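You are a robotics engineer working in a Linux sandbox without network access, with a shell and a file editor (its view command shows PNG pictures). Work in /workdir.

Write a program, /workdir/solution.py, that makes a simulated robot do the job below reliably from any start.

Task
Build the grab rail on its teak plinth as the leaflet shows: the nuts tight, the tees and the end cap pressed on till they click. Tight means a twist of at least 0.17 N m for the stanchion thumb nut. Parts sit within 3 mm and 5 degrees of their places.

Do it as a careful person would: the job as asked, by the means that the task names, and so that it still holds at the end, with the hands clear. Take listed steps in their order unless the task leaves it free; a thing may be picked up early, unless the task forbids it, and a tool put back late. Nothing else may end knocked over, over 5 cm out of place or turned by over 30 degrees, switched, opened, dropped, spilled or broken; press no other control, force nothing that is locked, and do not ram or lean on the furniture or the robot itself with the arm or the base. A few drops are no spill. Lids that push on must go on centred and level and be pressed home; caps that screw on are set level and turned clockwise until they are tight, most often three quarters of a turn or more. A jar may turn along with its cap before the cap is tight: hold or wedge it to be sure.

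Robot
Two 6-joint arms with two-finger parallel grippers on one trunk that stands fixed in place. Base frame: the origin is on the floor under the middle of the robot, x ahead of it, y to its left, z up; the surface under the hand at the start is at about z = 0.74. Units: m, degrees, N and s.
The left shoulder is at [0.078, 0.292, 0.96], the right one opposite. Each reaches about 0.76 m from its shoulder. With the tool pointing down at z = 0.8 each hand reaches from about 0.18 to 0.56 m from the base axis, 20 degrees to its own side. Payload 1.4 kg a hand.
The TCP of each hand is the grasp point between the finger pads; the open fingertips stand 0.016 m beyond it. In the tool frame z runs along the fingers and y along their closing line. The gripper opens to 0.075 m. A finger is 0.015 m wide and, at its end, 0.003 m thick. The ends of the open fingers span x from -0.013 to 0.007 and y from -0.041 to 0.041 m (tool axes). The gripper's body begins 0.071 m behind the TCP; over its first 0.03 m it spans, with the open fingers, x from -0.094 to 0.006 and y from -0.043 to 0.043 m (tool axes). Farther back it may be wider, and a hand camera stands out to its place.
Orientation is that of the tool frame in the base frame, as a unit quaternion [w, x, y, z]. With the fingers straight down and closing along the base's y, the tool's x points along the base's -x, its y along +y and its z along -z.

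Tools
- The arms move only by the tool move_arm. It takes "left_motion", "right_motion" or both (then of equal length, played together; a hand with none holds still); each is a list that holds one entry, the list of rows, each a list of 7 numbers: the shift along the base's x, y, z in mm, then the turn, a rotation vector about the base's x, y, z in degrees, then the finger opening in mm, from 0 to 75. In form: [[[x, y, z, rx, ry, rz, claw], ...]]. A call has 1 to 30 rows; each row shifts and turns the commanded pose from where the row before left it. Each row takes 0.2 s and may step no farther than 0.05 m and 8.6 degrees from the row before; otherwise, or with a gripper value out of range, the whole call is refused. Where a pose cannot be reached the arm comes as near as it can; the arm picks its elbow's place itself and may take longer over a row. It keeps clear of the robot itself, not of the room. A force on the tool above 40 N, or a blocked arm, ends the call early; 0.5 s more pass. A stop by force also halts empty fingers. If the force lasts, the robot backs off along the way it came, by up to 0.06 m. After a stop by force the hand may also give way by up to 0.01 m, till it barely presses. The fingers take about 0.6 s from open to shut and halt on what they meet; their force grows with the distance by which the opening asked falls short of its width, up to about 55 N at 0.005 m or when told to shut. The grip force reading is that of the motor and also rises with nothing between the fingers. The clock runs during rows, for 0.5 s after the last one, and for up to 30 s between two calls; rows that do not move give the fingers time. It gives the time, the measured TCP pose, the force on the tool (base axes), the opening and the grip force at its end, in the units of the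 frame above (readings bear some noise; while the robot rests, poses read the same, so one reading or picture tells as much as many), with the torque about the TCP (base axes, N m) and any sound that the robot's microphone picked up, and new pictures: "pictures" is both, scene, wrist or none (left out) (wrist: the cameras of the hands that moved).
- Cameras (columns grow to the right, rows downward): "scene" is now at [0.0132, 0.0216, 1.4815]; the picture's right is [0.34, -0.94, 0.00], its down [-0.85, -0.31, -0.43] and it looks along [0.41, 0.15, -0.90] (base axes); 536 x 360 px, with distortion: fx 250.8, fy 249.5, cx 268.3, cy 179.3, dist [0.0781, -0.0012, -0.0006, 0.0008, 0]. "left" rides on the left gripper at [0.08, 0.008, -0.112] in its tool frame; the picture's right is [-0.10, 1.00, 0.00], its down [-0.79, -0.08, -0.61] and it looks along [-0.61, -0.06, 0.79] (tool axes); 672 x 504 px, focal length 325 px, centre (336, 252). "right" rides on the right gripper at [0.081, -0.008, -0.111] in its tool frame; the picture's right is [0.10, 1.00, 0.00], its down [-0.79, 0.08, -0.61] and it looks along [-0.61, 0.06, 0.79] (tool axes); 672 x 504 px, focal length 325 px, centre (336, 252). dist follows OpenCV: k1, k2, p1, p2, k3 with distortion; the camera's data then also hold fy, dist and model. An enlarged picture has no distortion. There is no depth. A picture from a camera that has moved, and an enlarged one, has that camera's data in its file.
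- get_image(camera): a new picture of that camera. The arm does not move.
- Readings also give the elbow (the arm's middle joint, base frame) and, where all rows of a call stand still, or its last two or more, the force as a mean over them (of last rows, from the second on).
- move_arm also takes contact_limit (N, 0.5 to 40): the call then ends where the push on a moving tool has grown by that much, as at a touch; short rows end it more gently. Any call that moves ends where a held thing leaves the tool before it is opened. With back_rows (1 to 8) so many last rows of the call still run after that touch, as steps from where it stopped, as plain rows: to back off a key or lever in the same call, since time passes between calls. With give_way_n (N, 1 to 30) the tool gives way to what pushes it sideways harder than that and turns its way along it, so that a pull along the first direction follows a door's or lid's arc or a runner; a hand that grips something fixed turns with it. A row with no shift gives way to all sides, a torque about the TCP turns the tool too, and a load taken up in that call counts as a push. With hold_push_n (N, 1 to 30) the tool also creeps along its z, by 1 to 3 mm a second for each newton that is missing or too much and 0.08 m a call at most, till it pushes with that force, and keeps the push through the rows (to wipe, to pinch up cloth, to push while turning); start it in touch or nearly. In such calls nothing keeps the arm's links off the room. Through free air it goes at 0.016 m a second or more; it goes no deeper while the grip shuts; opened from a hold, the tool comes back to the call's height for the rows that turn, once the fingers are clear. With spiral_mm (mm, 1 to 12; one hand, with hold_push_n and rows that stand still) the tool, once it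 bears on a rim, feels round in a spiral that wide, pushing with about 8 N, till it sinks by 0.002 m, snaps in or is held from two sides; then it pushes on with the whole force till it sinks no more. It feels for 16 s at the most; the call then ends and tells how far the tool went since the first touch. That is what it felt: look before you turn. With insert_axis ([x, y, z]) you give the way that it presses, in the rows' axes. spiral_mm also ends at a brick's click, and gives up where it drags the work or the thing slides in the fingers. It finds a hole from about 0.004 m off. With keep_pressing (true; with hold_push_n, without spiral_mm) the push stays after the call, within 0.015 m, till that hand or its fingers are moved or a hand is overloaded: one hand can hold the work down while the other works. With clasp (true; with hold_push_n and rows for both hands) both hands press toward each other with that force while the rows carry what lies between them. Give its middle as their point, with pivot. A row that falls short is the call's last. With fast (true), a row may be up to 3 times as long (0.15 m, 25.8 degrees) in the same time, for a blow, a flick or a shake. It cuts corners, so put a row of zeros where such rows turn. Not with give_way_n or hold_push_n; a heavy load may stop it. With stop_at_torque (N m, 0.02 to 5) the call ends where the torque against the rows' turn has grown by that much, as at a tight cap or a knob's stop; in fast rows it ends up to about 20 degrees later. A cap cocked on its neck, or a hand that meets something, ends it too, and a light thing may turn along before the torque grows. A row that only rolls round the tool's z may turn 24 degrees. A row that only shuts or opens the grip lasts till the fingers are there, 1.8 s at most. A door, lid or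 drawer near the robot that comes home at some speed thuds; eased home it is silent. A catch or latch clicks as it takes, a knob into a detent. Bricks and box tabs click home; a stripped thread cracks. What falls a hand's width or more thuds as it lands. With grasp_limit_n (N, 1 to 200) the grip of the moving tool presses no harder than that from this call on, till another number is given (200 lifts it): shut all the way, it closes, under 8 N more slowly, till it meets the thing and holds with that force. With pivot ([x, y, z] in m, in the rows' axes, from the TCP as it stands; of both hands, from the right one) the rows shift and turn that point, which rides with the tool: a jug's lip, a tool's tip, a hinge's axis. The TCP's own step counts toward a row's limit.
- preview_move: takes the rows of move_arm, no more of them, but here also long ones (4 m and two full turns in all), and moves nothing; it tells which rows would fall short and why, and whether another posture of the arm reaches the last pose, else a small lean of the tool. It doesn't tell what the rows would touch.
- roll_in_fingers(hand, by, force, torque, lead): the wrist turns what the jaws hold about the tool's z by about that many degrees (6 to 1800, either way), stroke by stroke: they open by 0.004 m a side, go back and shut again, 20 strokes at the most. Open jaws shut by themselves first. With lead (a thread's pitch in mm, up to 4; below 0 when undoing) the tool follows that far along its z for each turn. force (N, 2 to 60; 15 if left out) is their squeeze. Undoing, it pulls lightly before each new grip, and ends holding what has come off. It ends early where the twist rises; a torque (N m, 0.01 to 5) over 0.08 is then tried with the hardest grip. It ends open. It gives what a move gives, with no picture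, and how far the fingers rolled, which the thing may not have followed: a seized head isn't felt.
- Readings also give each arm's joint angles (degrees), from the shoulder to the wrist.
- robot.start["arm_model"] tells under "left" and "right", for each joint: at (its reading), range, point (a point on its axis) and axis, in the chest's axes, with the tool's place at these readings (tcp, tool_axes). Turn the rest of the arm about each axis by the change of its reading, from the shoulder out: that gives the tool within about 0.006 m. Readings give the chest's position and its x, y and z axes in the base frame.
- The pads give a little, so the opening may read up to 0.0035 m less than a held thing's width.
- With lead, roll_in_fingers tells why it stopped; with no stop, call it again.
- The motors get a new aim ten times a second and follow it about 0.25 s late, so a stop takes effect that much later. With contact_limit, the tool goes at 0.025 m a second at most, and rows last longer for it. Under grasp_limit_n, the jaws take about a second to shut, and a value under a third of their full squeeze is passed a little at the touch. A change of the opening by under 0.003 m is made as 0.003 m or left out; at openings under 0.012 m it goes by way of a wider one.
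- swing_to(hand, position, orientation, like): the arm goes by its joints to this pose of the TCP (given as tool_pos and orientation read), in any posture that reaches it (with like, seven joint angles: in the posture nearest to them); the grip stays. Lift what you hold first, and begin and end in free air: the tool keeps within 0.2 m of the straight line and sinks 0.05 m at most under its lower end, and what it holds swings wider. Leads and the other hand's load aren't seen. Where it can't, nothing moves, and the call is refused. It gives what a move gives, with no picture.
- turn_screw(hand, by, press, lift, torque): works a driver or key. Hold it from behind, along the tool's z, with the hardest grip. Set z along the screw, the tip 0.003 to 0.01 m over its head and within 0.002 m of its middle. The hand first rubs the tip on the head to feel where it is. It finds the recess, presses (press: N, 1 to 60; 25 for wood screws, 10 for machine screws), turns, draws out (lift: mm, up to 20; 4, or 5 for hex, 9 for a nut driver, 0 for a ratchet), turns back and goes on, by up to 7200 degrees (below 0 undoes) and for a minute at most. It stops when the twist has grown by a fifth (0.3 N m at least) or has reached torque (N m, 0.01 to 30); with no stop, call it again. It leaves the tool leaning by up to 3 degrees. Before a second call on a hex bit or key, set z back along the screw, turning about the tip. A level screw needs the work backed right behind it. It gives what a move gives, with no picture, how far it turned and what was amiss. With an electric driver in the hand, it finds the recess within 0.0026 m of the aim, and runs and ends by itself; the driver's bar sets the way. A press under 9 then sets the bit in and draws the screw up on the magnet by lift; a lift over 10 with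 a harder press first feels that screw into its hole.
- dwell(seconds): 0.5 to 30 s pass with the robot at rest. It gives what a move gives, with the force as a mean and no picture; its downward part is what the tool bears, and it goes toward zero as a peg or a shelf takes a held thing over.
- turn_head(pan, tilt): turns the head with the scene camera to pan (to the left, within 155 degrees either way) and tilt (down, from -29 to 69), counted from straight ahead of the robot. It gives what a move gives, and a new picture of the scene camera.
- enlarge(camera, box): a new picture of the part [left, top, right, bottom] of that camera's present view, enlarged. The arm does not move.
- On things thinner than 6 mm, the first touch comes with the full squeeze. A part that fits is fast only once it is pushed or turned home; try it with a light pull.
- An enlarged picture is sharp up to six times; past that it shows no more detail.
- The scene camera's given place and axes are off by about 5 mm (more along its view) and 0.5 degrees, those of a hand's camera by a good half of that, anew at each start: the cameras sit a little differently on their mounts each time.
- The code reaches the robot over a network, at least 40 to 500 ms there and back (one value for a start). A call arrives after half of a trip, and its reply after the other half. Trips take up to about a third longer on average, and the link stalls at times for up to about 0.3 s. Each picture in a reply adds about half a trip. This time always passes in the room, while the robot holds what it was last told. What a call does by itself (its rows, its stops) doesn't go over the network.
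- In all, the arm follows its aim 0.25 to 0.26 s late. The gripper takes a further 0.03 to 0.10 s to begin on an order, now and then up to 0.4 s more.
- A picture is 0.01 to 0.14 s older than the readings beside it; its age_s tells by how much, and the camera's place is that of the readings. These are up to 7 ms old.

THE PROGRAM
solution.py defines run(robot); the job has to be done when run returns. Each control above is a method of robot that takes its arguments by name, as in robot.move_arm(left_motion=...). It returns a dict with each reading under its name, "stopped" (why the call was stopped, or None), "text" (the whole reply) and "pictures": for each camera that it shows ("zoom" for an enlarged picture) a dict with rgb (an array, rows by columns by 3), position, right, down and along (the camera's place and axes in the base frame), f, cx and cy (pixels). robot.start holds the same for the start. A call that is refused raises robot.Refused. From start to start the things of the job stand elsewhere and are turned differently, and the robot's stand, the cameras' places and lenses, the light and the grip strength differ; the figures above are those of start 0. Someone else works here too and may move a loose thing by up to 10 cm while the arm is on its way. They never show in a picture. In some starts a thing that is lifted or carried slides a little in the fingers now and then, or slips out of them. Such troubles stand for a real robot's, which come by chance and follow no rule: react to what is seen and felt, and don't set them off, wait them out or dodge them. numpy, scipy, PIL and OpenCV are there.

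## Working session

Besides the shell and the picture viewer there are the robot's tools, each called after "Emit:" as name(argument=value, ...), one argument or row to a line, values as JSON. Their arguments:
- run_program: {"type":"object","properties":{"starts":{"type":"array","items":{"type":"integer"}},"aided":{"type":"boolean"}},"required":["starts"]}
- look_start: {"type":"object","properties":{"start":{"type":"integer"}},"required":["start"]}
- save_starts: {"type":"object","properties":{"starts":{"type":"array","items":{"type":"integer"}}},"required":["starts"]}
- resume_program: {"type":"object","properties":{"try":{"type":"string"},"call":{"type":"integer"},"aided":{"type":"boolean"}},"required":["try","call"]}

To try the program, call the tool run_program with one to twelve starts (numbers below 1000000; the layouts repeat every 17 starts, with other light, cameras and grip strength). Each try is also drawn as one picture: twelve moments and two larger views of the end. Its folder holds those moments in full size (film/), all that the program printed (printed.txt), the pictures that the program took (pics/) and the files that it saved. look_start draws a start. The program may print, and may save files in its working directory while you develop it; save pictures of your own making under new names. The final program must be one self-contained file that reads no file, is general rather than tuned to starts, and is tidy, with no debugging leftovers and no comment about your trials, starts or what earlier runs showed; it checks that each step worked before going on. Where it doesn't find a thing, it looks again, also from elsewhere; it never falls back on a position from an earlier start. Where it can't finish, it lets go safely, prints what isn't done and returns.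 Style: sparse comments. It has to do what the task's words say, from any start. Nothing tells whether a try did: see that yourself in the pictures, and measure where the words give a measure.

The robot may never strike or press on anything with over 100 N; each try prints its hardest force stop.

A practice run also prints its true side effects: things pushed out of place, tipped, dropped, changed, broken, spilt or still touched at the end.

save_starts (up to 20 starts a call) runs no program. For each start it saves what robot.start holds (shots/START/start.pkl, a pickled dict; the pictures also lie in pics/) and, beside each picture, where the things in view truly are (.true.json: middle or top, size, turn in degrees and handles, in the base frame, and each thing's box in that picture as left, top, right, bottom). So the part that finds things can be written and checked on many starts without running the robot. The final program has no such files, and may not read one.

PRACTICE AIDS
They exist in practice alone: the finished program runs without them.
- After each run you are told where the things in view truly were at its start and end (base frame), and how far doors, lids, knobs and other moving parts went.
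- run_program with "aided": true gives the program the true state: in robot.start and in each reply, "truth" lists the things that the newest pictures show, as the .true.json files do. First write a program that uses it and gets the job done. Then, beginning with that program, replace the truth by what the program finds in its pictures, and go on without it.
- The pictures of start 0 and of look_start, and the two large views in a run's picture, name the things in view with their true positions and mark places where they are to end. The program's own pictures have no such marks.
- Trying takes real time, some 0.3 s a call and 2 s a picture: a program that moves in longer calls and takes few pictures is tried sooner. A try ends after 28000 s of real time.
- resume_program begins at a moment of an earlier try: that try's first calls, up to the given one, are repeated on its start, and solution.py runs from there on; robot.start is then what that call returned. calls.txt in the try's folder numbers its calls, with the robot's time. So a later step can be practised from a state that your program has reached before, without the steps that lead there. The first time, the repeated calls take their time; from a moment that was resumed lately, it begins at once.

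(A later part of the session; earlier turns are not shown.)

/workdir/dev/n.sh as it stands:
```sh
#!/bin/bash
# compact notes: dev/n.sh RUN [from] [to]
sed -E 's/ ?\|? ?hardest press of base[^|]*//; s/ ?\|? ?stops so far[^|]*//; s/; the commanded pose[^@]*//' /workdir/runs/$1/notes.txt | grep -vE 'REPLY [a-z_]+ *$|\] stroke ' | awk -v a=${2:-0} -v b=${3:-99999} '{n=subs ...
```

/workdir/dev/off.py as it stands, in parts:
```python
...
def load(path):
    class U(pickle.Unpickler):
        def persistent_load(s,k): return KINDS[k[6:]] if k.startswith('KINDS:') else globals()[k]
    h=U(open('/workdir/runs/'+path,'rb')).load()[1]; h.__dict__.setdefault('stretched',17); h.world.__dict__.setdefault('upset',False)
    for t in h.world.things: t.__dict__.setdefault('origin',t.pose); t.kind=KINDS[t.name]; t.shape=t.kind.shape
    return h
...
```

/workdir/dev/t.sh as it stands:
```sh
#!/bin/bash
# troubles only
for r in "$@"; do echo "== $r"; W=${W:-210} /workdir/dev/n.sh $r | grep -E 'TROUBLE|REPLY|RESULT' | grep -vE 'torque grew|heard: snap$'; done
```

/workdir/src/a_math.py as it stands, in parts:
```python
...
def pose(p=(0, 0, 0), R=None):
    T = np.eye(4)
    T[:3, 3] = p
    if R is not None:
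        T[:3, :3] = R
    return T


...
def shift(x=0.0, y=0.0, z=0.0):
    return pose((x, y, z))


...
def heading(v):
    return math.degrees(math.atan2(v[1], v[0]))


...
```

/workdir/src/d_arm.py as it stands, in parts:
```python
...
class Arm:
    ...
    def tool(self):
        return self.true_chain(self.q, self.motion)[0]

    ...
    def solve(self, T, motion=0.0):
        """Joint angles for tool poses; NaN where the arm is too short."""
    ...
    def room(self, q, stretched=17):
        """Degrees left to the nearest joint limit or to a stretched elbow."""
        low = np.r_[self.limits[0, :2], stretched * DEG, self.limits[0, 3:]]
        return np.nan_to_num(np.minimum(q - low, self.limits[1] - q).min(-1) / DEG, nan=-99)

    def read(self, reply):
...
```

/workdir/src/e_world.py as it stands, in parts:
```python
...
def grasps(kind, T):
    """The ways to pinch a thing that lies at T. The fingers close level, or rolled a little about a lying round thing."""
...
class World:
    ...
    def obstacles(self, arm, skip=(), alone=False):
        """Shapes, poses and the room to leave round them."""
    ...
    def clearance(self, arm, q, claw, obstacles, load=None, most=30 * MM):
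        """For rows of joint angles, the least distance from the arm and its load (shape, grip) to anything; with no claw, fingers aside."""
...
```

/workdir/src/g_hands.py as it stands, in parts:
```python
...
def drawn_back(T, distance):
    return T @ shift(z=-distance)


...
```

Emit:
run_program(
  starts=[200,201,202,203,204,205,206,207],
  aided=true,
)

```text
start 200: the program ran to its end; ended at 1547 s after 903 calls; force stops 0; side effects: none; picture: runs/063_start200/film.png
truly, at the start (base frame, m): teak plinth middle [0.236, 0.094, 0.763], turned -90.0 degrees; stanchion pad middle [0.23, 0.275, 0.744], turned -90.0 degrees; rail stanchion middle [0.237, 0.364, 0.773], turned 55.0 degrees; stanchion pad middle [0.216, -0.14, 0.744], turned -87.0 degrees; rail stanchion middle [0.26, -0.207, 0.773], turned -96.0 degrees; leather grip middle [0.42, 0.156, 0.769], turned -171.0 degrees; grab rail tube middle [0.362, 0.155, 0.764], turned -171.0 degrees; tee fitting middle [0.401, 0.414, 0.755], turned -49.0 degrees; tee fitting middle [0.345, -0.135, 0.755], turned -128.0 degrees; stanchion thumb nut middle [0.362, 0.34, 0.747], turned -141.0 degrees; stanchion thumb nut middle [0.489, 0.291, 0.747], turned -54.0 degrees; stanchion thumb nut middle [0.477, -0.049, 0.747], turned 13.0 degrees; stanchion thumb nut middle [0.473, -0.156, 0.747], turned 20.0 degrees; rail end cap middle [0.526, -0.185, 0.753], turned -3.0 degrees; tube rest middle [0.392, 0.152, 0.755], turned -81.0 degrees; grab rail leaflet middle [0.631, 0.08, 0.873], turned -92.0 degrees
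truly, at the end (base frame, m): teak plinth middle [0.286, 0.09, 0.763], turned -92.0 degrees; stanchion pad middle [0.291, 0.189, 0.767], turned -92.0 degrees; rail stanchion middle [0.29, 0.189, 0.804], turned 88.0 degrees; stanchion pad middle [0.282, -0.01, 0.767], turned -92.0 degrees; rail stanchion middle [0.282, -0.01, 0.804], turned -93.0 degrees; leather grip middle [0.286, 0.09, 0.85], turned 179.0 degrees; grab rail tube middle [0.286, 0.092, 0.851], turned 178.0 degrees; tee fitting middle [0.29, 0.189, 0.842], turned -92.0 degrees; tee fitting middle [0.282, -0.01, 0.842], turned -92.0 degrees; stanchion thumb nut middle [0.341, 0.188, 0.782], turned -172.0 degrees; stanchion thumb nut middle [0.241, 0.192, 0.782], turned -149.0 degrees; stanchion thumb nut middle [0.232, -0.008, 0.782], turned 1.0 degrees; stanchion thumb nut middle [0.332, -0.012, 0.782], turned -14.0 degrees; rail end cap middle [0.281, -0.047, 0.851], turned 178.0 degrees; white vinyl pleat middle [0.36, -0.368, 0.756], turned 0.0 degrees; blue vinyl bolster middle [0.275, -0.368, 0.759], turned 0.0 degrees
The grab rail is built.

start 201: the program ran to its end; ended at 1740 s after 820 calls; force stops 0; side effects: none; picture: runs/063_start201/film.png
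truly, at the start (base frame, m): teak plinth middle [0.353, 0.14, 0.763], turned -89.0 degrees; stanchion pad middle [0.336, 0.335, 0.744], turned -96.0 degrees; rail stanchion middle [0.465, 0.403, 0.773], turned -176.0 degrees; stanchion pad middle [0.364, -0.069, 0.744], turned -86.0 degrees; rail stanchion middle [0.316, -0.18, 0.773], turned -86.0 degrees; leather grip middle [0.545, 0.136, 0.769], turned 179.0 degrees; grab rail tube middle [0.487, 0.145, 0.764], turned 179.0 degrees; tee fitting middle [0.551, 0.406, 0.755], turned 129.0 degrees; tee fitting middle [0.471, -0.195, 0.755], turned 90.0 degrees; stanchion thumb nut middle [0.565, 0.274, 0.747], turned 86.0 degrees; stanchion thumb nut middle [0.306, 0.406, 0.747], turned -57.0 degrees; stanchion thumb nut middle [0.461, -0.137, 0.747], turned -117.0 degrees; stanchion thumb nut middle [0.573, -0.041, 0.747], turned -22.0 degrees; rail end cap middle [0.511, -0.034, 0.753], turned -127.0 degrees; tube rest middle [0.516, 0.136, 0.755], turned -91.0 degrees; teal vinyl pleat middle [0.29, -0.318, 0.756], turned 0.0 degrees
truly, at the end (base frame, m): teak plinth middle [0.353, 0.14, 0.763], turned -89.0 degrees; stanchion pad middle [0.351, 0.24, 0.767], turned -89.0 degrees; rail stanchion middle [0.352, 0.24, 0.804], turned 91.0 degrees; stanchion pad middle [0.354, 0.041, 0.767], turned -89.0 degrees; rail stanchion middle [0.355, 0.04, 0.804], turned -89.0 degrees; leather grip middle [0.353, 0.139, 0.85], turned 1.0 degrees; grab rail tube middle [0.353, 0.143, 0.851], turned -179.0 degrees; tee fitting middle [0.352, 0.24, 0.842], turned 91.0 degrees; tee fitting middle [0.355, 0.04, 0.842], turned 91.0 degrees; stanchion thumb nut middle [0.301, 0.239, 0.782], turned 75.0 degrees; stanchion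 thumb nut middle [0.401, 0.241, 0.782], turned -106.0 degrees; stanchion thumb nut middle [0.404, 0.041, 0.782], turned -105.0 degrees; stanchion thumb nut middle [0.304, 0.039, 0.782], turned 6.0 degrees; rail end cap middle [0.356, 0.004, 0.851], turned 1.0 degrees; blue vinyl bolster middle [0.375, -0.318, 0.759], turned 0.0 degrees; teal vinyl pleat middle [0.29, -0.318, 0.756], turned 0.0 degrees
The grab rail is built.

start 202: the program ran to its end; ended at 1612 s after 827 calls; force stops 0; side effects: wj grip is still touched; picture: runs/063_start202/film.png
truly, at the start (base frame, m): teak plinth middle [0.41, 0.135, 0.763], turned 94.0 degrees; stanchion pad middle [0.422, 0.32, 0.744], turned -92.0 degrees; rail stanchion middle [0.471, 0.407, 0.773], turned -109.0 degrees; stanchion pad middle [0.368, -0.063, 0.744], turned -102.0 degrees; rail stanchion middle [0.35, -0.143, 0.773], turned -90.0 degrees; leather grip middle [0.599, 0.131, 0.769], turned 178.0 degrees; grab rail tube middle [0.541, 0.141, 0.764], turned 178.0 degrees; tee fitting middle [0.682, 0.329, 0.755], turned 32.0 degrees; tee fitting middle [0.487, -0.101, 0.755], turned -60.0 degrees; stanchion thumb nut middle [0.36, 0.471, 0.747], turned -180.0 degrees; stanchion thumb nut middle [0.468, -0.186, 0.747], turned -84.0 degrees; stanchion thumb nut middle [0.617, -0.115, 0.747], turned 35.0 degrees; rail end cap middle [0.563, -0.051, 0.753], turned 53.0 degrees; teal vinyl pleat middle [0.34, -0.318, 0.756], turned 0.0 degrees; blue vinyl bolster middle [0.425, -0.318, 0.759], turned 0.0 degrees; backrest backer middle [0.42, -0.605, 0.754], turned -90.0 degrees
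truly, at the end (base frame, m): teak plinth middle [0.387, 0.127, 0.763], turned 84.0 degrees; stanchion pad middle [0.399, 0.226, 0.767], turned -96.0 degrees; rail stanchion middle [0.397, 0.226, 0.804], turned -97.0 degrees; stanchion pad middle [0.375, 0.027, 0.767], turned -96.0 degrees; rail stanchion middle [0.376, 0.028, 0.804], turned -97.0 degrees; leather grip middle [0.352, -0.303, 1.189], turned 72.0 degrees; grab rail tube middle [0.535, 0.127, 0.773], turned 4.0 degrees; tee fitting middle [0.398, 0.226, 0.842], turned 88.0 degrees; tee fitting middle [0.376, 0.028, 0.842], turned 93.0 degrees; stanchion thumb nut middle [0.348, 0.232, 0.782], turned -134.0 degrees; stanchion thumb nut middle [0.448, 0.221, 0.782], turned 145.0 degrees; stanchion thumb nut middle [0.327, 0.033, 0.782], turned 16.0 degrees; rail end cap middle [0.563, -0.051, 0.753], turned 53.0 degrees; teal vinyl pleat middle [0.34, -0.318, 0.756], turned 0.0 degrees; blue vinyl bolster middle [0.425, -0.318, 0.759], turned 0.0 degrees; white vinyl pleat middle [0.51, -0.318, 0.756], turned 0.0 degrees
Stopped at the grip and the tube: no place to lay the grip down. Not done: the grip and the tube, the end cap, centring the grip
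While letting go: no place to lay the grip down
While letting go: no place to lay the grip down

start 203: the program ran to its end; ended at 1460 s after 728 calls; force stops 0; side effects: none; picture: runs/063_start203/film.png
truly, at the start (base frame, m): teak plinth middle [0.323, -0.028, 0.763], turned -87.0 degrees; stanchion pad middle [0.371, 0.158, 0.744], turned -89.0 degrees; rail stanchion middle [0.335, 0.242, 0.773], turned 119.0 degrees; stanchion pad middle [0.32, -0.232, 0.744], turned -90.0 degrees; rail stanchion middle [0.31, -0.314, 0.773], turned -65.0 degrees; leather grip middle [0.518, -0.042, 0.769], turned 172.0 degrees; grab rail tube middle [0.462, -0.026, 0.764], turned 172.0 degrees; tee fitting middle [0.445, 0.294, 0.755], turned -80.0 degrees; tee fitting middle [0.443, -0.321, 0.755], turned -171.0 degrees; stanchion thumb nut middle [0.578, 0.273, 0.747], turned -146.0 degrees; stanchion thumb nut middle [0.524, 0.249, 0.747], turned 156.0 degrees; stanchion thumb nut middle [0.505, -0.209, 0.747], turned 81.0 degrees; stanchion thumb nut middle [0.624, -0.325, 0.747], turned -62.0 degrees; rail end cap middle [0.42, -0.209, 0.753], turned 177.0 degrees; teal vinyl pleat middle [0.29, -0.468, 0.756], turned 0.0 degrees; blue vinyl bolster middle [0.375, -0.468, 0.759], turned 0.0 degrees
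truly, at the end (base frame, m): teak plinth middle [0.321, -0.028, 0.763], turned -87.0 degrees; stanchion pad middle [0.315, 0.071, 0.767], turned -87.0 degrees; rail stanchion middle [0.315, 0.071, 0.804], turned 93.0 degrees; stanchion pad middle [0.326, -0.127, 0.767], turned -87.0 degrees; rail stanchion middle [0.326, -0.128, 0.804], turned -87.0 degrees; leather grip middle [0.32, -0.027, 0.85], turned 3.0 degrees; grab rail tube middle [0.32, -0.024, 0.851], turned -177.0 degrees; tee fitting middle [0.315, 0.07, 0.842], turned -87.0 degrees; tee fitting middle [0.326, -0.128, 0.842], turned 93.0 degrees; stanchion thumb nut middle [0.365, 0.074, 0.782], turned 128.0 degrees; stanchion thumb nut middle [0.265, 0.068, 0.782], turned 66.0 degrees; stanchion thumb nut middle [0.276, -0.131, 0.782], turned 51.0 degrees; stanchion thumb nut middle [0.376, -0.125, 0.782], turned -50.0 degrees; rail end cap middle [0.328, -0.163, 0.851], turned 3.0 degrees; blue vinyl bolster middle [0.375, -0.468, 0.759], turned 0.0 degrees; teal vinyl pleat middle [0.29, -0.468, 0.756], turned 0.0 degrees
The grab rail is built.

start 204: the program ran to its end; ended at 1570 s after 833 calls; force stops 0; side effects: none; picture: runs/063_start204/film.png
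truly, at the start (base frame, m): teak plinth middle [0.344, 0.137, 0.763], turned -93.0 degrees; stanchion pad middle [0.316, 0.318, 0.744], turned -91.0 degrees; rail stanchion middle [0.326, 0.389, 0.773], turned -98.0 degrees; stanchion pad middle [0.305, -0.068, 0.744], turned -83.0 degrees; rail stanchion middle [0.32, -0.181, 0.773], turned -92.0 degrees; leather grip middle [0.535, 0.136, 0.769], turned 174.0 degrees; grab rail tube middle [0.478, 0.151, 0.764], turned 174.0 degrees; tee fitting middle [0.457, 0.417, 0.755], turned 96.0 degrees; tee fitting middle [0.52, -0.04, 0.755], turned 25.0 degrees; stanchion thumb nut middle [0.51, 0.339, 0.747], turned 134.0 degrees; stanchion thumb nut middle [0.369, 0.476, 0.747], turned -152.0 degrees; stanchion thumb nut middle [0.447, -0.077, 0.747], turned 27.0 degrees; stanchion thumb nut middle [0.423, -0.134, 0.747], turned 0.0 degrees; rail end cap middle [0.501, -0.187, 0.753], turned 152.0 degrees; teal vinyl pleat middle [0.29, -0.318, 0.756], turned 0.0 degrees; blue vinyl bolster middle [0.375, -0.318, 0.759], turned 0.0 degrees
truly, at the end (base frame, m): teak plinth middle [0.344, 0.137, 0.763], turned -93.0 degrees; stanchion pad middle [0.35, 0.237, 0.767], turned -93.0 degrees; rail stanchion middle [0.349, 0.237, 0.804], turned -94.0 degrees; stanchion pad middle [0.337, 0.038, 0.767], turned -93.0 degrees; rail stanchion middle [0.338, 0.038, 0.804], turned -94.0 degrees; leather grip middle [0.343, 0.137, 0.85], turned -3.0 degrees; grab rail tube middle [0.344, 0.14, 0.851], turned 177.0 degrees; tee fitting middle [0.35, 0.237, 0.842], turned 86.0 degrees; tee fitting middle [0.338, 0.038, 0.842], turned 87.0 degrees; stanchion thumb nut middle [0.3, 0.24, 0.782], turned 118.0 degrees;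 stanchion thumb nut middle [0.4, 0.234, 0.782], turned -145.0 degrees; stanchion thumb nut middle [0.288, 0.04, 0.782], turned 53.0 degrees; stanchion thumb nut middle [0.388, 0.034, 0.782], turned -15.0 degrees; rail end cap middle [0.336, 0.001, 0.851], turned 177.0 degrees; blue vinyl bolster middle [0.375, -0.318, 0.759], turned 0.0 degrees; teal vinyl pleat middle [0.29, -0.318, 0.756], turned 0.0 degrees
The grab rail is built.

start 205: the program ran to its end; ended at 1912 s after 1020 calls; force stops 0; side effects: none; picture: runs/063_start205/film.png
truly, at the start (base frame, m): teak plinth middle [0.355, 0.025, 0.763], turned -90.0 degrees; stanchion pad middle [0.345, 0.222, 0.744], turned -91.0 degrees; rail stanchion middle [0.341, 0.292, 0.773], turned -84.0 degrees; stanchion pad middle [0.324, -0.204, 0.744], turned -103.0 degrees; rail stanchion middle [0.338, -0.282, 0.773], turned -93.0 degrees; leather grip middle [0.532, 0.015, 0.769], turned 176.0 degrees; grab rail tube middle [0.475, 0.027, 0.764], turned 176.0 degrees; tee fitting middle [0.57, 0.338, 0.755], turned 41.0 degrees; tee fitting middle [0.445, -0.162, 0.755], turned -105.0 degrees; stanchion thumb nut middle [0.445, 0.344, 0.747], turned -58.0 degrees; stanchion thumb nut middle [0.653, 0.214, 0.747], turned -174.0 degrees; stanchion thumb nut middle [0.565, -0.311, 0.747], turned 158.0 degrees; stanchion thumb nut middle [0.548, -0.124, 0.747], turned -65.0 degrees; rail end cap middle [0.442, -0.264, 0.753], turned 65.0 degrees; tube rest middle [0.504, 0.017, 0.755], turned -94.0 degrees; teal vinyl pleat middle [0.29, -0.418, 0.756], turned 0.0 degrees
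truly, at the end (base frame, m): teak plinth middle [0.351, 0.026, 0.763], turned -89.0 degrees; stanchion pad middle [0.348, 0.125, 0.767], turned -89.0 degrees; rail stanchion middle [0.349, 0.126, 0.804], turned -89.0 degrees; stanchion pad middle [0.352, -0.073, 0.767], turned -89.0 degrees; rail stanchion middle [0.352, -0.074, 0.804], turned -89.0 degrees; leather grip middle [0.351, 0.027, 0.85], turned 1.0 degrees; grab rail tube middle [0.351, 0.03, 0.851], turned 1.0 degrees; tee fitting middle [0.349, 0.126, 0.842], turned 91.0 degrees; tee fitting middle [0.353, -0.074, 0.842], turned -89.0 degrees; stanchion thumb nut middle [0.398, 0.127, 0.782], turned -106.0 degrees; stanchion thumb nut middle [0.298, 0.125, 0.782], turned 116.0 degrees; stanchion thumb nut middle [0.403, -0.073, 0.782], turned -175.0 degrees; stanchion thumb nut middle [0.303, -0.075, 0.782], turned -117.0 degrees; rail end cap middle [0.354, -0.11, 0.851], turned -179.0 degrees; blue vinyl bolster middle [0.375, -0.418, 0.759], turned 0.0 degrees; teal vinyl pleat middle [0.29, -0.418, 0.756], turned 0.0 degrees
The grab rail is built.

start 206: the program ran to its end; ended at 1523 s after 788 calls; force stops 0; side effects: none; picture: runs/063_start206/film.png
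truly, at the start (base frame, m): teak plinth middle [0.254, 0.108, 0.763], turned -84.0 degrees; stanchion pad middle [0.236, 0.355, 0.744], turned 94.0 degrees; rail stanchion middle [0.284, 0.441, 0.773], turned -65.0 degrees; stanchion pad middle [0.228, -0.099, 0.744], turned -79.0 degrees; rail stanchion middle [0.295, -0.171, 0.773], turned -86.0 degrees; leather grip middle [0.443, 0.108, 0.769], turned -179.0 degrees; grab rail tube middle [0.385, 0.115, 0.764], turned -179.0 degrees; tee fitting middle [0.4, 0.464, 0.755], turned 129.0 degrees; tee fitting middle [0.461, -0.212, 0.755], turned -176.0 degrees; stanchion thumb nut middle [0.45, 0.341, 0.747], turned -135.0 degrees; stanchion thumb nut middle [0.421, 0.395, 0.747], turned 21.0 degrees; stanchion thumb nut middle [0.419, -0.063, 0.747], turned 32.0 degrees; stanchion thumb nut middle [0.504, -0.123, 0.747], turned -24.0 degrees; rail end cap middle [0.333, -0.082, 0.753], turned 12.0 degrees; tube rest middle [0.414, 0.107, 0.755], turned -89.0 degrees; grab rail leaflet middle [0.616, 0.179, 0.873], turned -99.0 degrees
truly, at the end (base frame, m): teak plinth middle [0.297, 0.106, 0.763], turned -88.0 degrees; stanchion pad middle [0.293, 0.205, 0.767], turned 92.0 degrees; rail stanchion middle [0.294, 0.205, 0.804], turned -88.0 degrees; stanchion pad middle [0.301, 0.007, 0.767], turned -88.0 degrees; rail stanchion middle [0.301, 0.007, 0.804], turned -88.0 degrees; leather grip middle [0.446, 0.109, 0.769], turned -178.0 degrees; grab rail tube middle [0.388, 0.115, 0.764], turned -178.0 degrees; tee fitting middle [0.293, 0.205, 0.842], turned 93.0 degrees; tee fitting middle [0.301, 0.007, 0.842], turned 92.0 degrees; stanchion thumb nut middle [0.343, 0.208, 0.782], turned -164.0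 degrees; stanchion thumb nut middle [0.243, 0.204, 0.782], turned 1.0 degrees; stanchion thumb nut middle [0.251, 0.004, 0.782], turned 61.0 degrees; stanchion thumb nut middle [0.351, 0.008, 0.782], turned -98.0 degrees; rail end cap middle [0.333, -0.082, 0.753], turned 12.0 degrees; white vinyl pleat middle [0.36, -0.318, 0.756], turned 0.0 degrees; blue vinyl bolster middle [0.275, -0.318, 0.759], turned 0.0 degrees
Stopped at the grip and the tube: no way to take the tube to its place. Not done: the grip and the tube, the end cap, centring the grip

start 207: the program ran to its end; ended at 1505 s after 765 calls; force stops 0; side effects: none; picture: runs/063_start207/film.png
truly, at the start (base frame, m): teak plinth middle [0.331, 0.09, 0.763], turned -96.0 degrees; stanchion pad middle [0.335, 0.288, 0.744], turned -86.0 degrees; rail stanchion middle [0.407, 0.361, 0.773], turned 83.0 degrees; stanchion pad middle [0.351, -0.129, 0.744], turned -90.0 degrees; rail stanchion middle [0.311, -0.214, 0.773], turned 86.0 degrees; leather grip middle [0.531, 0.062, 0.769], turned -179.0 degrees; grab rail tube middle [0.472, 0.07, 0.764], turned -179.0 degrees; tee fitting middle [0.551, 0.231, 0.755], turned -167.0 degrees; tee fitting middle [0.603, -0.263, 0.755], turned 45.0 degrees; stanchion thumb nut middle [0.515, 0.289, 0.747], turned -90.0 degrees; stanchion thumb nut middle [0.454, 0.288, 0.747], turned -85.0 degrees; stanchion thumb nut middle [0.465, -0.162, 0.747], turned -97.0 degrees; stanchion thumb nut middle [0.488, -0.105, 0.747], turned 113.0 degrees; rail end cap middle [0.554, -0.075, 0.753], turned -6.0 degrees; tube rest middle [0.502, 0.062, 0.755], turned -89.0 degrees; teal vinyl pleat middle [0.29, -0.368, 0.756], turned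 0.0 degrees
truly, at the end (base frame, m): teak plinth middle [0.331, 0.089, 0.763], turned -96.0 degrees; stanchion pad middle [0.342, 0.188, 0.767], turned -96.0 degrees; rail stanchion middle [0.343, 0.188, 0.804], turned 83.0 degrees; stanchion pad middle [0.319, -0.011, 0.767], turned -96.0 degrees; rail stanchion middle [0.319, -0.011, 0.804], turned 83.0 degrees; leather grip middle [0.331, 0.089, 0.85], turned -7.0 degrees; grab rail tube middle [0.332, 0.092, 0.851], turned 173.0 degrees; tee fitting middle [0.343, 0.188, 0.842], turned 83.0 degrees; tee fitting middle [0.319, -0.011, 0.842], turned 83.0 degrees; stanchion thumb nut middle [0.392, 0.183, 0.782], turned -126.0 degrees; stanchion thumb nut middle [0.292, 0.194, 0.782], turned -102.0 degrees; stanchion thumb nut middle [0.37, -0.016, 0.782], turned -74.0 degrees; stanchion thumb nut middle [0.27, -0.005, 0.782], turned -165.0 degrees; rail end cap middle [0.315, -0.046, 0.851], turned -7.0 degrees; blue vinyl bolster middle [0.375, -0.368, 0.759], turned 0.0 degrees; teal vinyl pleat middle [0.29, -0.368, 0.756], turned 0.0 degrees
The grab rail is built.
```

```bash
cd /workdir; cat /tmp/mock2.txt | cut -c1-200; W=230 dev/t.sh 063_start20{0,1,2,3,4,5,6,7} | grep -v "^\[[0-9]* [0-9]*s\] REPLY.*heard: snap" | cut -c1-230
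```

```text
nut 0 0 [345. 407. 740.] ok 7s nut [359. 132. 778.]; nut [364. 134. 764.]
nut 0 2 [370. 330. 740.] ok 26s nut [417. 361. 755.]; nut [419. 356. 741.]
nut 0 5 [420. 439. 740.] ok 23s nut [420. 414. 754.]; nut [432. 146. 778.]; nut [438. 147. 764.]
nut 0 7 [495. 238. 740.] ok 10s nut [443.  29. 778.]; nut [448.  27. 764.]
nut 0 8 [445. 310. 740.] ok 29s nut [445. 310. 754.]; nut [492. 291. 755.]; nut [337.  82. 764.]
nut 0 12 [345. 314. 740.] ok 21s nut [345. 314. 754.]; nut [415. 269. 755.]; nut [419. 338. 741.]
nut 0 16 [470. 205. 740.] ok 98s nut [326. 182. 755.]; nut [296. 205. 741.]
nut 1 0 [345. 407. 740.] ok 3s nut [295. 405. 741.]
nut 1 2 [370. 330. 740.] ok 3s nut [369. 331. 741.]
nut 1 5 [420. 439. 740.] ok 20s nut [413. 411. 752.]; nut [437. 147. 764.]
nut 1 7 [495. 238. 740.] ok 9s nut [394. 287. 741.]
nut 1 8 [445. 310. 740.] ok 7s nut [444. 310. 741.]
nut 1 12 [345. 314. 740.] ok 9s nut [338. 314. 752.]; nut [344. 313. 741.]
nut 1 16 [470. 205. 740.] ok 10s nut [321. 229. 741.]
tee 0 0 [420. 432. 740.] ok 2s tee [411. 428. 759.]; tee [420. 432. 775.]
tee 0 2 [395. 380. 740.] ok 2s tee [361. 426. 759.]; tee [370. 430. 775.]
   TROUBLE set_tee Failed no way to take the tee to its place @ set_tee>bring>fetch>plan 105
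tee 0 5 [570. 439. 740.] FAIL 0s 
tee 0 7 [520. 288. 740.] ok 3s tee [451.  37. 782.]; tee [370. 263. 775.]
tee 0 8 [270. 360. 740.] ok 13s tee [279. 355. 760.]; tee [265. 351. 759.]; tee [270. 360. 775.]
tee 0 12 [545. 339. 740.] ok 2s tee [435. 339. 755.]; tee [445. 339. 775.]
tee 0 16 [520. 280. 740.] ok 29s tee [420. 265. 760.]; tee [337. -18. 782.]; tee [342. -27. 798.]
stanchion 0 0 [ 320. -118.  740.] ok 1s stanchion [ 316. -113.  744.]
   TROUBLE lay Failed no way to take the stanchion to its place @ lay>bring>fetch>plan 105
stanchion 0 2 [ 595. -195.  740.] FAIL 4s 
stanchion 0 5 [395. 414. 740.] ok 1s stanchion [363. 419. 759.]; stanchion [391. 408. 744.]
stanchion 0 7 [420. 288. 740.] ok 1s stanchion [418. 257. 744.]
stanchion 0 8 [270. 310. 740.] ok 5s stanchion [281. 341. 759.]; stanchion [276. 307. 744.]
stanchion 0 12 [ 370. -211.  740.] ok 0s stanchion [ 366. -205.  744.]
stanchion 0 16 [ 595. -445.  740.] ok 2s stanchion [ 309. -301.  759.]; stanchion [ 316. -265.  744.]
cap 0 0 [ 570. -168.  740.] ok 13s cap [ 495. -118.  765.]; cap [ 408. -114.  757.]; cap [ 468. -117.  743.]
cap 0 2 [ 295. -120.  740.] ok 4s cap [ 383. -116.  757.]; cap [ 393. -119.  743.]
cap 0 5 [ 595. -111.  740.] ok 9s cap [ 545. -111.  765.]; cap [ 433. -107.  757.]; cap [ 443. -110.  743.]
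cap 0 7 [ 545. -212.  740.] ok 16s cap [ 545. -212.  765.]; cap [ 436. -204.  757.]
cap 0 8 [ 320. -190.  740.] ok 21s cap [ 320. -165.  765.]; cap [ 408. -161.  757.]
cap 0 12 [ 570. -136.  740.] ok 13s cap [ 570. -136.  765.]; cap [ 564. -175.  757.]
cap 0 16 [ 420. -295.  740.] ok 23s cap [ 332. -275.  757.]
cap 1 0 [ 570. -168.  740.] ok 13s cap [ 433. -114.  754.]; cap [ 443. -117.  743.]
cap 1 2 [ 295. -120.  740.] ok 2s cap [ 343. -119.  743.]
cap 1 5 [ 595. -111.  740.] ok 0s 
cap 1 7 [ 545. -212.  740.] ok 0s 
cap 1 8 [ 320. -190.  740.] ok 0s 
cap 1 12 [ 570. -136.  740.] ok 0s 
cap 1 16 [ 420. -295.  740.] ok 0s 
grip 0 0 [445. 382. 740.] ok 17s grip [ 395. -118.  756.]; tube y -111 x 1.0 q6 -94 room 24; let go at 298; let go at 154
grip 0 2 [ 595. -170.  740.] ok 8s tube y -110 x 1.0 q6 -89 room 29; let go at 304
grip 0 5 [ 495. -111.  740.] ok 6s tube y -111 x 1.0 q6 -96 room 22; let go at 320; let go at 128
grip 0 7 [ 520. -212.  740.] ok 5s tube y -108 x 1.0 q6 -94 room 24; let go at 304; let go at 183
   TROUBLE hold_grip Failed no way to take the grip to its place @ hold_grip>bring_grip>bring>fetch>plan 105
   TROUBLE thread_tube Failed no way to take the grip to its place @ thread_tube>attempt>attempt>hold_grip>bring_grip>bring>fetch>plan 105
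grip 0 8 [470. 335. 740.] FAIL 39s grip [270. 335. 756.]; tube y -111 x 1.0 q6 -84 room 31
grip 0 12 [ 495. -211.  740.] ok 7s tube y -110 x 1.0 q6 -79 room 39; let go at 320; let go at 215
grip 0 16 [ 595. -395.  740.] ok 5s tube y -108 x 1.0 q6 -68 room 46; let go at 272; let go at 136
   TROUBLE thread_tube Failed no way to take the tube to its place @ thread_tube>start_tube>start_tube>bring>fetch>plan 105
tube 0 0 [480. 148. 740.] FAIL 6s 
   TROUBLE thread_tube Failed no way to take the tube to its place @ thread_tube>start_tube>start_tube>bring>fetch>plan 105
tube 0 2 [ 570. -195.  740.] FAIL 186s 
tube 0 5 [540. 208. 740.] ok 7s grip [ 370. -111.  756.]; tube y -74 x 1.0 q6 -103 room 15; let go at 248
   TROUBLE thread_tube Failed no way to take the tube to its place @ thread_tube>start_tube>start_tube>bring>fetch>plan 105
tube 0 7 [565.  40. 740.] FAIL 2s 
   TROUBLE thread_tube Failed no way to take the tube to its place @ thread_tube>start_tube>start_tube>bring>fetch>plan 105
tube 0 8 [430.  88. 740.] FAIL 8s 
tube 0 12 [517.  82. 740.] ok 7s tube y -74 x 1.0 q6 -86 room 32; let go at 224
   TROUBLE thread_tube Failed no way to take the tube to its place @ thread_tube>start_tube>start_tube>bring>fetch>plan 105
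tube 0 16 [461. -25. 740.] FAIL 4s 
== 063_start200
[660 1144s] REPLY move_arm right hand out of reach, approached as far as the arm can: row 22 (row 22: the arm would meet the robot's body; short by 0.008 m and 2.0 degrees) @ ['fetch', 'approach', 'travel', 'follow']
[706 1228s] TROUBLE thread_tube Failed the fingers do not get round the tube @ thread_tube>start_tube>bring>fetch>pick 
[747 1305s] REPLY move_arm left hand out of reach, approached as far as the arm can: row 1 (row 1: the arm would meet the other arm; short by 0.004 m and 0.0 degrees) @ ['thread_tube', 'start_tube', 'shove', 'advance']
[749 1308s] REPLY move_arm right hand out of reach, approached as far as the arm can: row 2 (row 2: the arm would meet the other arm; short by 0.004 m and 1.0 degrees) @ ['fetch', 'approach', 'travel', 'follow']
[752 1310s] REPLY move_arm right hand out of reach, approached as far as the arm can: row 2 (row 2: the arm would meet the other arm; short by 0.01 m and 3.0 degrees) @ ['bring', 'fetch', 'pick', 'run_up']
[755 1312s] REPLY move_arm right hand out of reach, approached as far as the arm can: row 1 (row 1: the arm would meet the other arm; short by 0.008 m and 3.0 degrees) @ ['bring', 'fetch', 'pick', 'run_up']
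[758 1314s] REPLY move_arm right hand out of reach, approached as far as the arm can: row 1 (row 1: the arm would meet the other arm; short by 0.018 m and 6.0 degrees) @ ['bring', 'fetch', 'pick', 'run_up']
[761 1316s] REPLY move_arm right hand out of reach, approached as far as the arm can: row 1 (row 1: the arm would meet the other arm; short by 0.008 m and 3.0 degrees) @ ['bring', 'fetch', 'pick', 'run_up']
[762 1317s] TROUBLE hold_grip Refused row 1 steps farther than a row can; nothing moved @ hold_grip>bring_grip>bring>fetch>pick>run_up>play>g>call>_answer 53
[902 1547s] RESULT 0.0 [  -0.  -124.   112.5]
== 063_start201
[54 103s] TROUBLE lay Missing the pad is not in the fingers as it should be @ lay>enter>_m>measure 
[67 133s] REPLY move_arm stopped in row 11 (left hand): the force on the tool changed by as much as was asked@ 
[147 280s] REPLY move_arm stopped in row 6 (right hand): the held thing left the tool@ 
[147 280s] TROUBLE lay Stopped stopped in row 6 (right hand): the held thing left the tool@ lay>bring>travel>follow>play 
[432 930s] TROUBLE fasten Failed the fingers do not get round the nut @ fasten>set_nut>bring>fetch>pick 
[540 1182s] REPLY move_arm stopped in row 9 (left hand): the held thing left the tool@ 
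[540 1182s] TROUBLE set_tee Stopped stopped in row 9 (left hand): the held thing left the tool@ set_tee>bring>fetch>put_down>travel>follow>play 
[820 1739s] RESULT -0.625 [   0.1 -123.3  112.4]
== 063_start202
[390 781s] TROUBLE fasten Failed the fingers do not get round the nut @ fasten>set_nut>bring>fetch>pick 
[637 1272s] TROUBLE hold_grip Failed no way to take the grip to its place @ hold_grip>bring_grip>bring>fetch>plan 
[649 1299s] TROUBLE hold_grip Failed no way to take the grip to its place @ hold_grip>bring_grip>bring>fetch>plan 
[661 1326s] TROUBLE hold_grip Failed no way to take the grip to its place @ hold_grip>bring_grip>bring>fetch>plan 
[663 1334s] TROUBLE thread_tube Failed no way to take the grip to its place @ thread_tube>attempt>hold_grip>bring_grip>bring>fetch>plan 
[667 1346s] REPLY move_arm the left upper arm leant on something, up to 8 N @ 
[679 1369s] REPLY move_arm stopped in row 3 (left hand): the force on the tool changed by as much as was asked@ 
[725 1449s] TROUBLE hold_grip Failed no way to take the grip to its place @ hold_grip>bring_grip>bring>fetch>plan 
[746 1494s] TROUBLE hold_grip Missing the plinth is not where it was @ hold_grip>_m>measure 
[755 1501s] TROUBLE hold_grip Failed no place to lay the grip down @ recover>recover>put_away 
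[757 1515s] TROUBLE thread_tube Failed no place to lay the grip down @ thread_tube>attempt>recover>recover>put_away 
[770 1542s] REPLY move_arm stopped in row 3 (left hand): the force on the tool changed by as much as was asked@ 
[782 1551s] TROUBLE thread_tube Failed no place to lay the grip down @ recover>recover>put_away 
[791 1562s] TROUBLE thread_tube Failed no place to lay the grip down @ recover>recover>put_away 
[800 1572s] TROUBLE thread_tube Failed no place to lay the grip down @ recover>recover>put_away 
[809 1583s] TROUBLE thread_tube Failed no place to lay the grip down @ recover>recover>put_away 
== 063_start203
[728 1460s] RESULT 1.25 [   0.1 -122.8  111.9]
== 063_start204
[432 861s] TROUBLE set_tee Failed the left arm cannot reach @ set_tee>bring>fetch>pick>run_up 
[598 1148s] REPLY move_arm stopped in row 5 (right hand): the held thing left the tool@ 
[598 1148s] TROUBLE hold_grip Stopped stopped in row 5 (right hand): the held thing left the tool@ hold_grip>bring_grip>bring>travel>follow>play 
[717 1378s] TROUBLE thread_tube Failed the tube does not go through @ thread_tube 
[833 1570s] RESULT -0.5 [   0.1 -123.6  112.2]
== 063_start205
[295 566s] TROUBLE fasten Missing the nut is not where it was @ fasten>set_nut>bring>fetch>pick 
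[525 1054s] TROUBLE set_tee Failed a tee does not click @ set_tee 
[605 1203s] TROUBLE set_tee Failed a tee does not click @ set_tee 
[618 1231s] REPLY move_arm stopped in row 10 (left hand): the force on the tool changed by as much as was asked@ 
[728 1420s] REPLY move_arm left hand out of reach, approached as far as the arm can: row 2 (row 2: the arm would meet the other arm; short by 0.004 m and 0.0 degrees) @ ['thread_tube', 'start_tube', 'shove', 'advance']
[826 1576s] TROUBLE set_cap Missing the cap is not in the fingers as it should be @ set_cap>enter>line_up>_m>measure 
[844 1610s] REPLY move_arm stopped in row 10 (right hand): the force on the tool changed by as much as was asked@ 
[879 1666s] TROUBLE set_cap Missing the cap is not in the fingers as it should be @ set_cap>enter>line_up>_m>measure 
[897 1700s] REPLY move_arm stopped in row 11 (right hand): the force on the tool changed by as much as was asked@ 
[932 1757s] TROUBLE set_cap Missing the cap is not in the fingers as it should be @ set_cap>enter>line_up>_m>measure 
[950 1792s] REPLY move_arm stopped in row 11 (right hand): the force on the tool changed by as much as was asked@ 
[1019 1911s] RESULT 0.625 [   0.1 -122.9  111.9]
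== 063_start206
[167 265s] REPLY move_arm stopped in row 5 (left hand): the held thing left the tool@ 
[167 265s] TROUBLE fasten Stopped stopped in row 5 (left hand): the held thing left the tool@ fasten>set_nut>bring>travel>follow>play 
[394 682s] REPLY move_arm stopped in row 5 (right hand): the held thing left the tool@ 
[394 682s] TROUBLE fasten Stopped stopped in row 5 (right hand): the held thing left the tool@ fasten>set_nut>bring>travel>follow>play 
[723 1307s] TROUBLE thread_tube Failed no way to take the tube to its place @ thread_tube>start_tube>bring>fetch>plan 
[734 1346s] TROUBLE thread_tube Failed no way to take the tube to its place @ thread_tube>start_tube>bring>fetch>plan 
[743 1379s] TROUBLE thread_tube Failed no way to take the tube to its place @ thread_tube>start_tube>bring>fetch>plan 
[752 1413s] TROUBLE thread_tube Failed no way to take the tube to its place @ thread_tube>start_tube>bring>fetch>plan 
[761 1446s] TROUBLE thread_tube Failed no way to take the tube to its place @ thread_tube>start_tube>bring>fetch>plan 
[770 1479s] TROUBLE thread_tube Failed no way to take the tube to its place @ thread_tube>start_tube>bring>fetch>plan 
== 063_start207
[586 1185s] REPLY move_arm right hand out of reach, approached as far as the arm can: row 2 (row 2: the arm would meet the other arm; short by 0.007 m and 1.0 degrees) @ ['fetch', 'approach', 'travel', 'follow']
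[765 1505s] RESULT 0.0 [  -0.3 -123.4  111.5]
```

```bash
cd /workdir && W=700 dev/n.sh 063_start206 690 745 | cut -c1-700; grep "part head\|part tube" runs/063_start206/all.txt | cut -c1-140 | tail -22
```

```text
[700 1280s] pick tee [-0.2 -0.5 -0.6] [-0.7 -0.3  1.1] [21.2 49.8 79.8 44.6 91.3 17.8]
[708 1288s] line_up 0 [-0.2 -2.2 17.3 -0.1 -2.2 17. ] [ 0.4 -0.7  0.2]
[711 1291s] line_up 1 [-0.6 -1.2 19.9 -0.8 -1.2 19.9] [ 0.  -0.5 -0.4]
[714 1294s] line_up 2 [-0.   0.7 26.7 -0.   0.7 26.8] [-0.2 -0.2 -0. ]
[716 1296s] ENTRY tee 19.799999999999997 10.9 [0.6 1.  2.2]
[718 1300s] press 0.25 [(array([-0.3, -1.8, 11.3]), array([ 0.6, -0.7, -0.7, -0.6,  0.3, -0.2]))] 
[719 1301s] press 0.38 [(array([ 0.2,  0.6, 15.3]), array([ 0.5, -0.5, -2. , -0.6,  0.4, -0.2]))] 
[720 1303s] REPLY move_arm heard: snap @ 
[720 1303s] press 0.50 [(array([ 0. , -0.6, 18.3]), array([ 0.2, -0.7, -6.5, -0.9,  0.6, -0.1]))] heard: snap
[723 1307s] CHECKPOINT 12 723
[723 1307s] TROUBLE thread_tube Failed no way to take the tube to its place @ thread_tube>start_tube>bring>fetch>plan 
[734 1346s] survey [('plinth', 298, 107, 766), ('leaflet', 624, 183, 872), ('tube', 389, 117, 763), ('grip', 448, 111, 769), ('rest', 430, 110, 755), ('cap', 335, -81, 753)] [134.  501.7]
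[734 1346s] TROUBLE thread_tube Failed no way to take the tube to its place @ thread_tube>start_tube>bring>fetch>plan 
[743 1379s] survey [('plinth', 298, 107, 766), ('leaflet', 624, 183, 872), ('tube', 389, 117, 763), ('grip', 448, 111, 769), ('rest', 430, 110, 755), ('cap', 335, -81, 753)] [134.  501.7]
[743 1379s] TROUBLE thread_tube Failed no way to take the tube to its place @ thread_tube>start_tube>bring>fetch>plan 
[40 59s]    part tube [np.float64(0.52), np.float64(0.41), np.float64(0.06), np.float64(0.06), np.float64(0.02), np.float64(0.02), np.float6
[40 59s]    part head [np.float64(0.3020543229990992), np.float64(0.1326508275393782)]
[72 112s]    part tube [np.float64(0.47), np.float64(0.4), np.float64(0.08), np.float64(0.05), np.float64(0.02), np.float64(0.02), np.float6
[72 112s]    part head [np.float64(0.2880399939657628), np.float64(0.0930672322196522)]
[179 274s]    part tube [np.float64(0.42), np.float64(0.38), np.float64(0.07), np.float64(0.0)]
[179 274s]    part head [np.float64(0.35766243660587005), np.float64(0.11874405268965096)]
[406 691s]    part tube [np.float64(0.44), np.float64(0.35), np.float64(0.08), np.float64(0.05)]
[406 691s]    part head [np.float64(0.37392691908211545), np.float64(0.10470457734732792)]
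[734 1346s]    part tube [np.float64(0.41), np.float64(0.36), np.float64(0.04), np.float64(0.0)]
[734 1346s]    part head [np.float64(0.38507349737759294), np.float64(0.1262014378076312)]
[743 1379s]    part tube [np.float64(0.38), np.float64(0.32), np.float64(0.03), np.float64(0.0)]
[743 1379s]    part head [np.float64(0.3719537532192537), np.float64(0.14133615329347807)]
[752 1413s]    part tube [np.float64(0.38), np.float64(0.36), np.float64(0.07), np.float64(0.0)]
[752 1413s]    part head [np.float64(0.37702724303322277), np.float64(0.13700101567410874)]
[761 1446s]    part tube [np.float64(0.41), np.float64(0.35), np.float64(0.03), np.float64(0.03)]
[761 1446s]    part head [np.float64(0.3868434977257389), np.float64(0.12919538870625114)]
[770 1479s]    part tube [np.float64(0.41), np.float64(0.36), np.float64(0.03), np.float64(0.03)]
[770 1479s]    part head [np.float64(0.3813617530910448), np.float64(0.13308801596192107)]
[779 1513s]    part tube [np.float64(0.41), np.float64(0.33), np.float64(0.07), np.float64(0.03)]
[779 1513s]    part head [np.float64(0.38801667608063795), np.float64(0.13185716223442692)]
[788 1523s]    part tube [np.float64(0.41), np.float64(0.37), np.float64(0.03), np.float64(0.03)]
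[788 1523s]    part head [np.float64(0.3764193934955816), np.float64(0.14077981039025317)]
```

```bash
cd /workdir && cat dev/sv2.py; grep -n "survey" runs/063_start206/notes.txt | cut -c1-30 | tr '\n' ' '; ls runs/063_start206/*.pkl
```

```text
exec(open('/workdir/dev/off.py').read())
def survey_of(run,last_call,ck):
    h=load(ck); 
    for t in h.world.things: t.kind=KINDS[t.name]; t.shape=t.kind.shape
    for a in h.arms: a.q=PARK.copy(); a.load=None; a.claw=75
    whole=view_of(run,last_call-6); views=[view_of(run,c) for c in range(last_call-5,last_call+1)]
    s=Survey.__new__(Survey)
    try: s.__init__(whole,views,h.world)
    except Failed as e: print('FAILED',e)
    return h,s
if __name__=='__main__':
    h,s=survey_of(sys.argv[1],int(sys.argv[2]),sys.argv[3])
    top=s.top.rgb.clip(0,255).astype(np.uint8)
    m=np.zeros_like(top); m[s.colour['warm']]=(200,90,0); m[s.colour['gold']]=(255,255,0); m[s.colour['wood']&~s.colour['warm']]=(120,60,60); m[s.colour['table']]=(0,120,0); m[s.colour['grey']]=(150,150,150); m[~s.open]//=2
    print([(t.name,(t.middle/MM).round()) for t in s.things])
    sheet([top,m],2)
1:[11 10s] survey [('plinth',  2:[40 59s] survey [('plinth',  11:[72 112s] survey [('plinth' 41:[179 274s] survey [('plinth 128:[406 691s] survey [('plint 235:[734 1346s] survey [('plin 237:[743 1379s] survey [('plin 239:[752 1413s] survey [('plin 241:[761 1446s] survey [('plin 243:[770 1479s] survey [('plin 245:[779 1513s] survey [('plin 246:[788 1523s] survey [('plin runs/063_start206/ck_1.pkl
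runs/063_start206/ck_10.pkl
runs/063_start206/ck_11.pkl
runs/063_start206/ck_12.pkl
runs/063_start206/ck_2.pkl
runs/063_start206/ck_3.pkl
runs/063_start206/ck_4.pkl
runs/063_start206/ck_5.pkl
runs/063_start206/ck_6.pkl
runs/063_start206/ck_7.pkl
runs/063_start206/ck_8.pkl
runs/063_start206/ck_9.pkl
```

```bash
cd /workdir && cat > /tmp/t3.py <<'E'
exec(open('/workdir/dev/off.py').read())
h=load('063_start206/ck_12.pkl'); w=h.world
for t in w.things: print(t.name,(t.middle/MM).round(),'%.0f'%heading(t.pose[:3,0]))
print([ (c.low/MM).round().tolist()+(c.high/MM).round().tolist() for c in w.clutter], w.corner, w.skew)
tube=w.one('tube'); a=h.left; ob=w.obstacles(a,[tube],alone=True); res=[]
for g in grasps(tube.kind,tube.pose):
    T=tube.pose@g.tool; q=a.solve(np.array([shift(z=4*MM)@T,drawn_back(T,g.over+14*MM),shift(z=22*MM)@T]))
    if a.room(q).min()>2 and g.cost<6:
        c=[(w.clearance(a,q,g.opening,[o],most=8*MM).min()/MM,k) for k,o in enumerate(ob)]
        res.append((min(c)[0],min(c)[1],g.cost,g.tool[1,3]/MM))
res.sort(reverse=True)
names=['plate','mast','stair']+[t.name for t in w.things if t is not tube]+['clutter']*20
for r in res[:12]: print('%.1f %s cost %.1f y %.0f'%(r[0],names[r[1]],r[2],r[3]))
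E
python3 /tmp/t3.py; python3 dev/sv2.py 063_start206 734 063_start206/ck_12.pkl
```

```text
plinth [298. 107. 767.] 2
pad [302.   7. 769.] 2
pad [295. 207. 768.] 2
stanchion [302.   7. 806.] 2
stanchion [295. 207. 805.] 2
nut [245. 206. 783.] 2
nut [345. 209. 783.] 2
leaflet [627. 182. 872.] -9
tube [392. 116. 763.] 3
grip [452. 110. 769.] 3
rest [434. 109. 755.] 3
nut [252.   6. 783.] 2
nut [352.   9. 784.] 2
tee [302.   8. 842.] 2
tee [295. 207. 843.] 2
cap [339. -82. 753.] 0
[[481.0, -525.0, 740.0, 787.0, -387.0, 1010.0], [181.0, -525.0, 740.0, 365.0, -430.0, 780.0], [250.0, -413.0, 740.0, 310.0, -228.0, 780.0], [334.0, -408.0, 740.0, 393.0, -228.0, 780.0], [192.0, -409.0, 740.0, 221.0, -229.0, 780.0], [401.0, -525.0, 740.0, 465.0, -491.0, 780.0]] [0.14 0.5 ] [ 0. -0.  0.]
1.3 rest cost 3.3 y -86
1.2 plinth cost 2.3 y -98
1.1 plinth cost 5.5 y -129
1.1 plinth cost 1.8 y -110
1.1 plinth cost 5.1 y -130
1.0 plinth cost 4.6 y -130
1.0 plinth cost 3.8 y -134
1.0 plinth cost 4.0 y -130
1.0 plinth cost 2.3 y -99
1.0 plinth cost 2.8 y -122
1.0 plinth cost 3.4 y -131
0.9 plinth cost 3.0 y -131
[('plinth', array([298., 107., 766.])), ('pad', array([302.,   7., 767.])), ('pad', array([293., 207., 767.])), ('stanchion', array([302.,   7., 804.])), ('stanchion', array([293., 207., 804.])), ('nut', array([243., 205., 782.])), ('nut', array([343., 209., 782.])), ('nut', array([252.,   5., 782.])), ('nut', array([352.,   9., 782.])), ('tee', array([302.,   7., 842.])), ('tee', array([293., 207., 842.])), ('leaflet', array([624., 183., 872.])), ('tube', array([389., 117., 763.])), ('grip', array([448., 111., 769.])), ('rest', array([430., 110., 755.])), ('cap', array([335., -81., 753.]))]
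```

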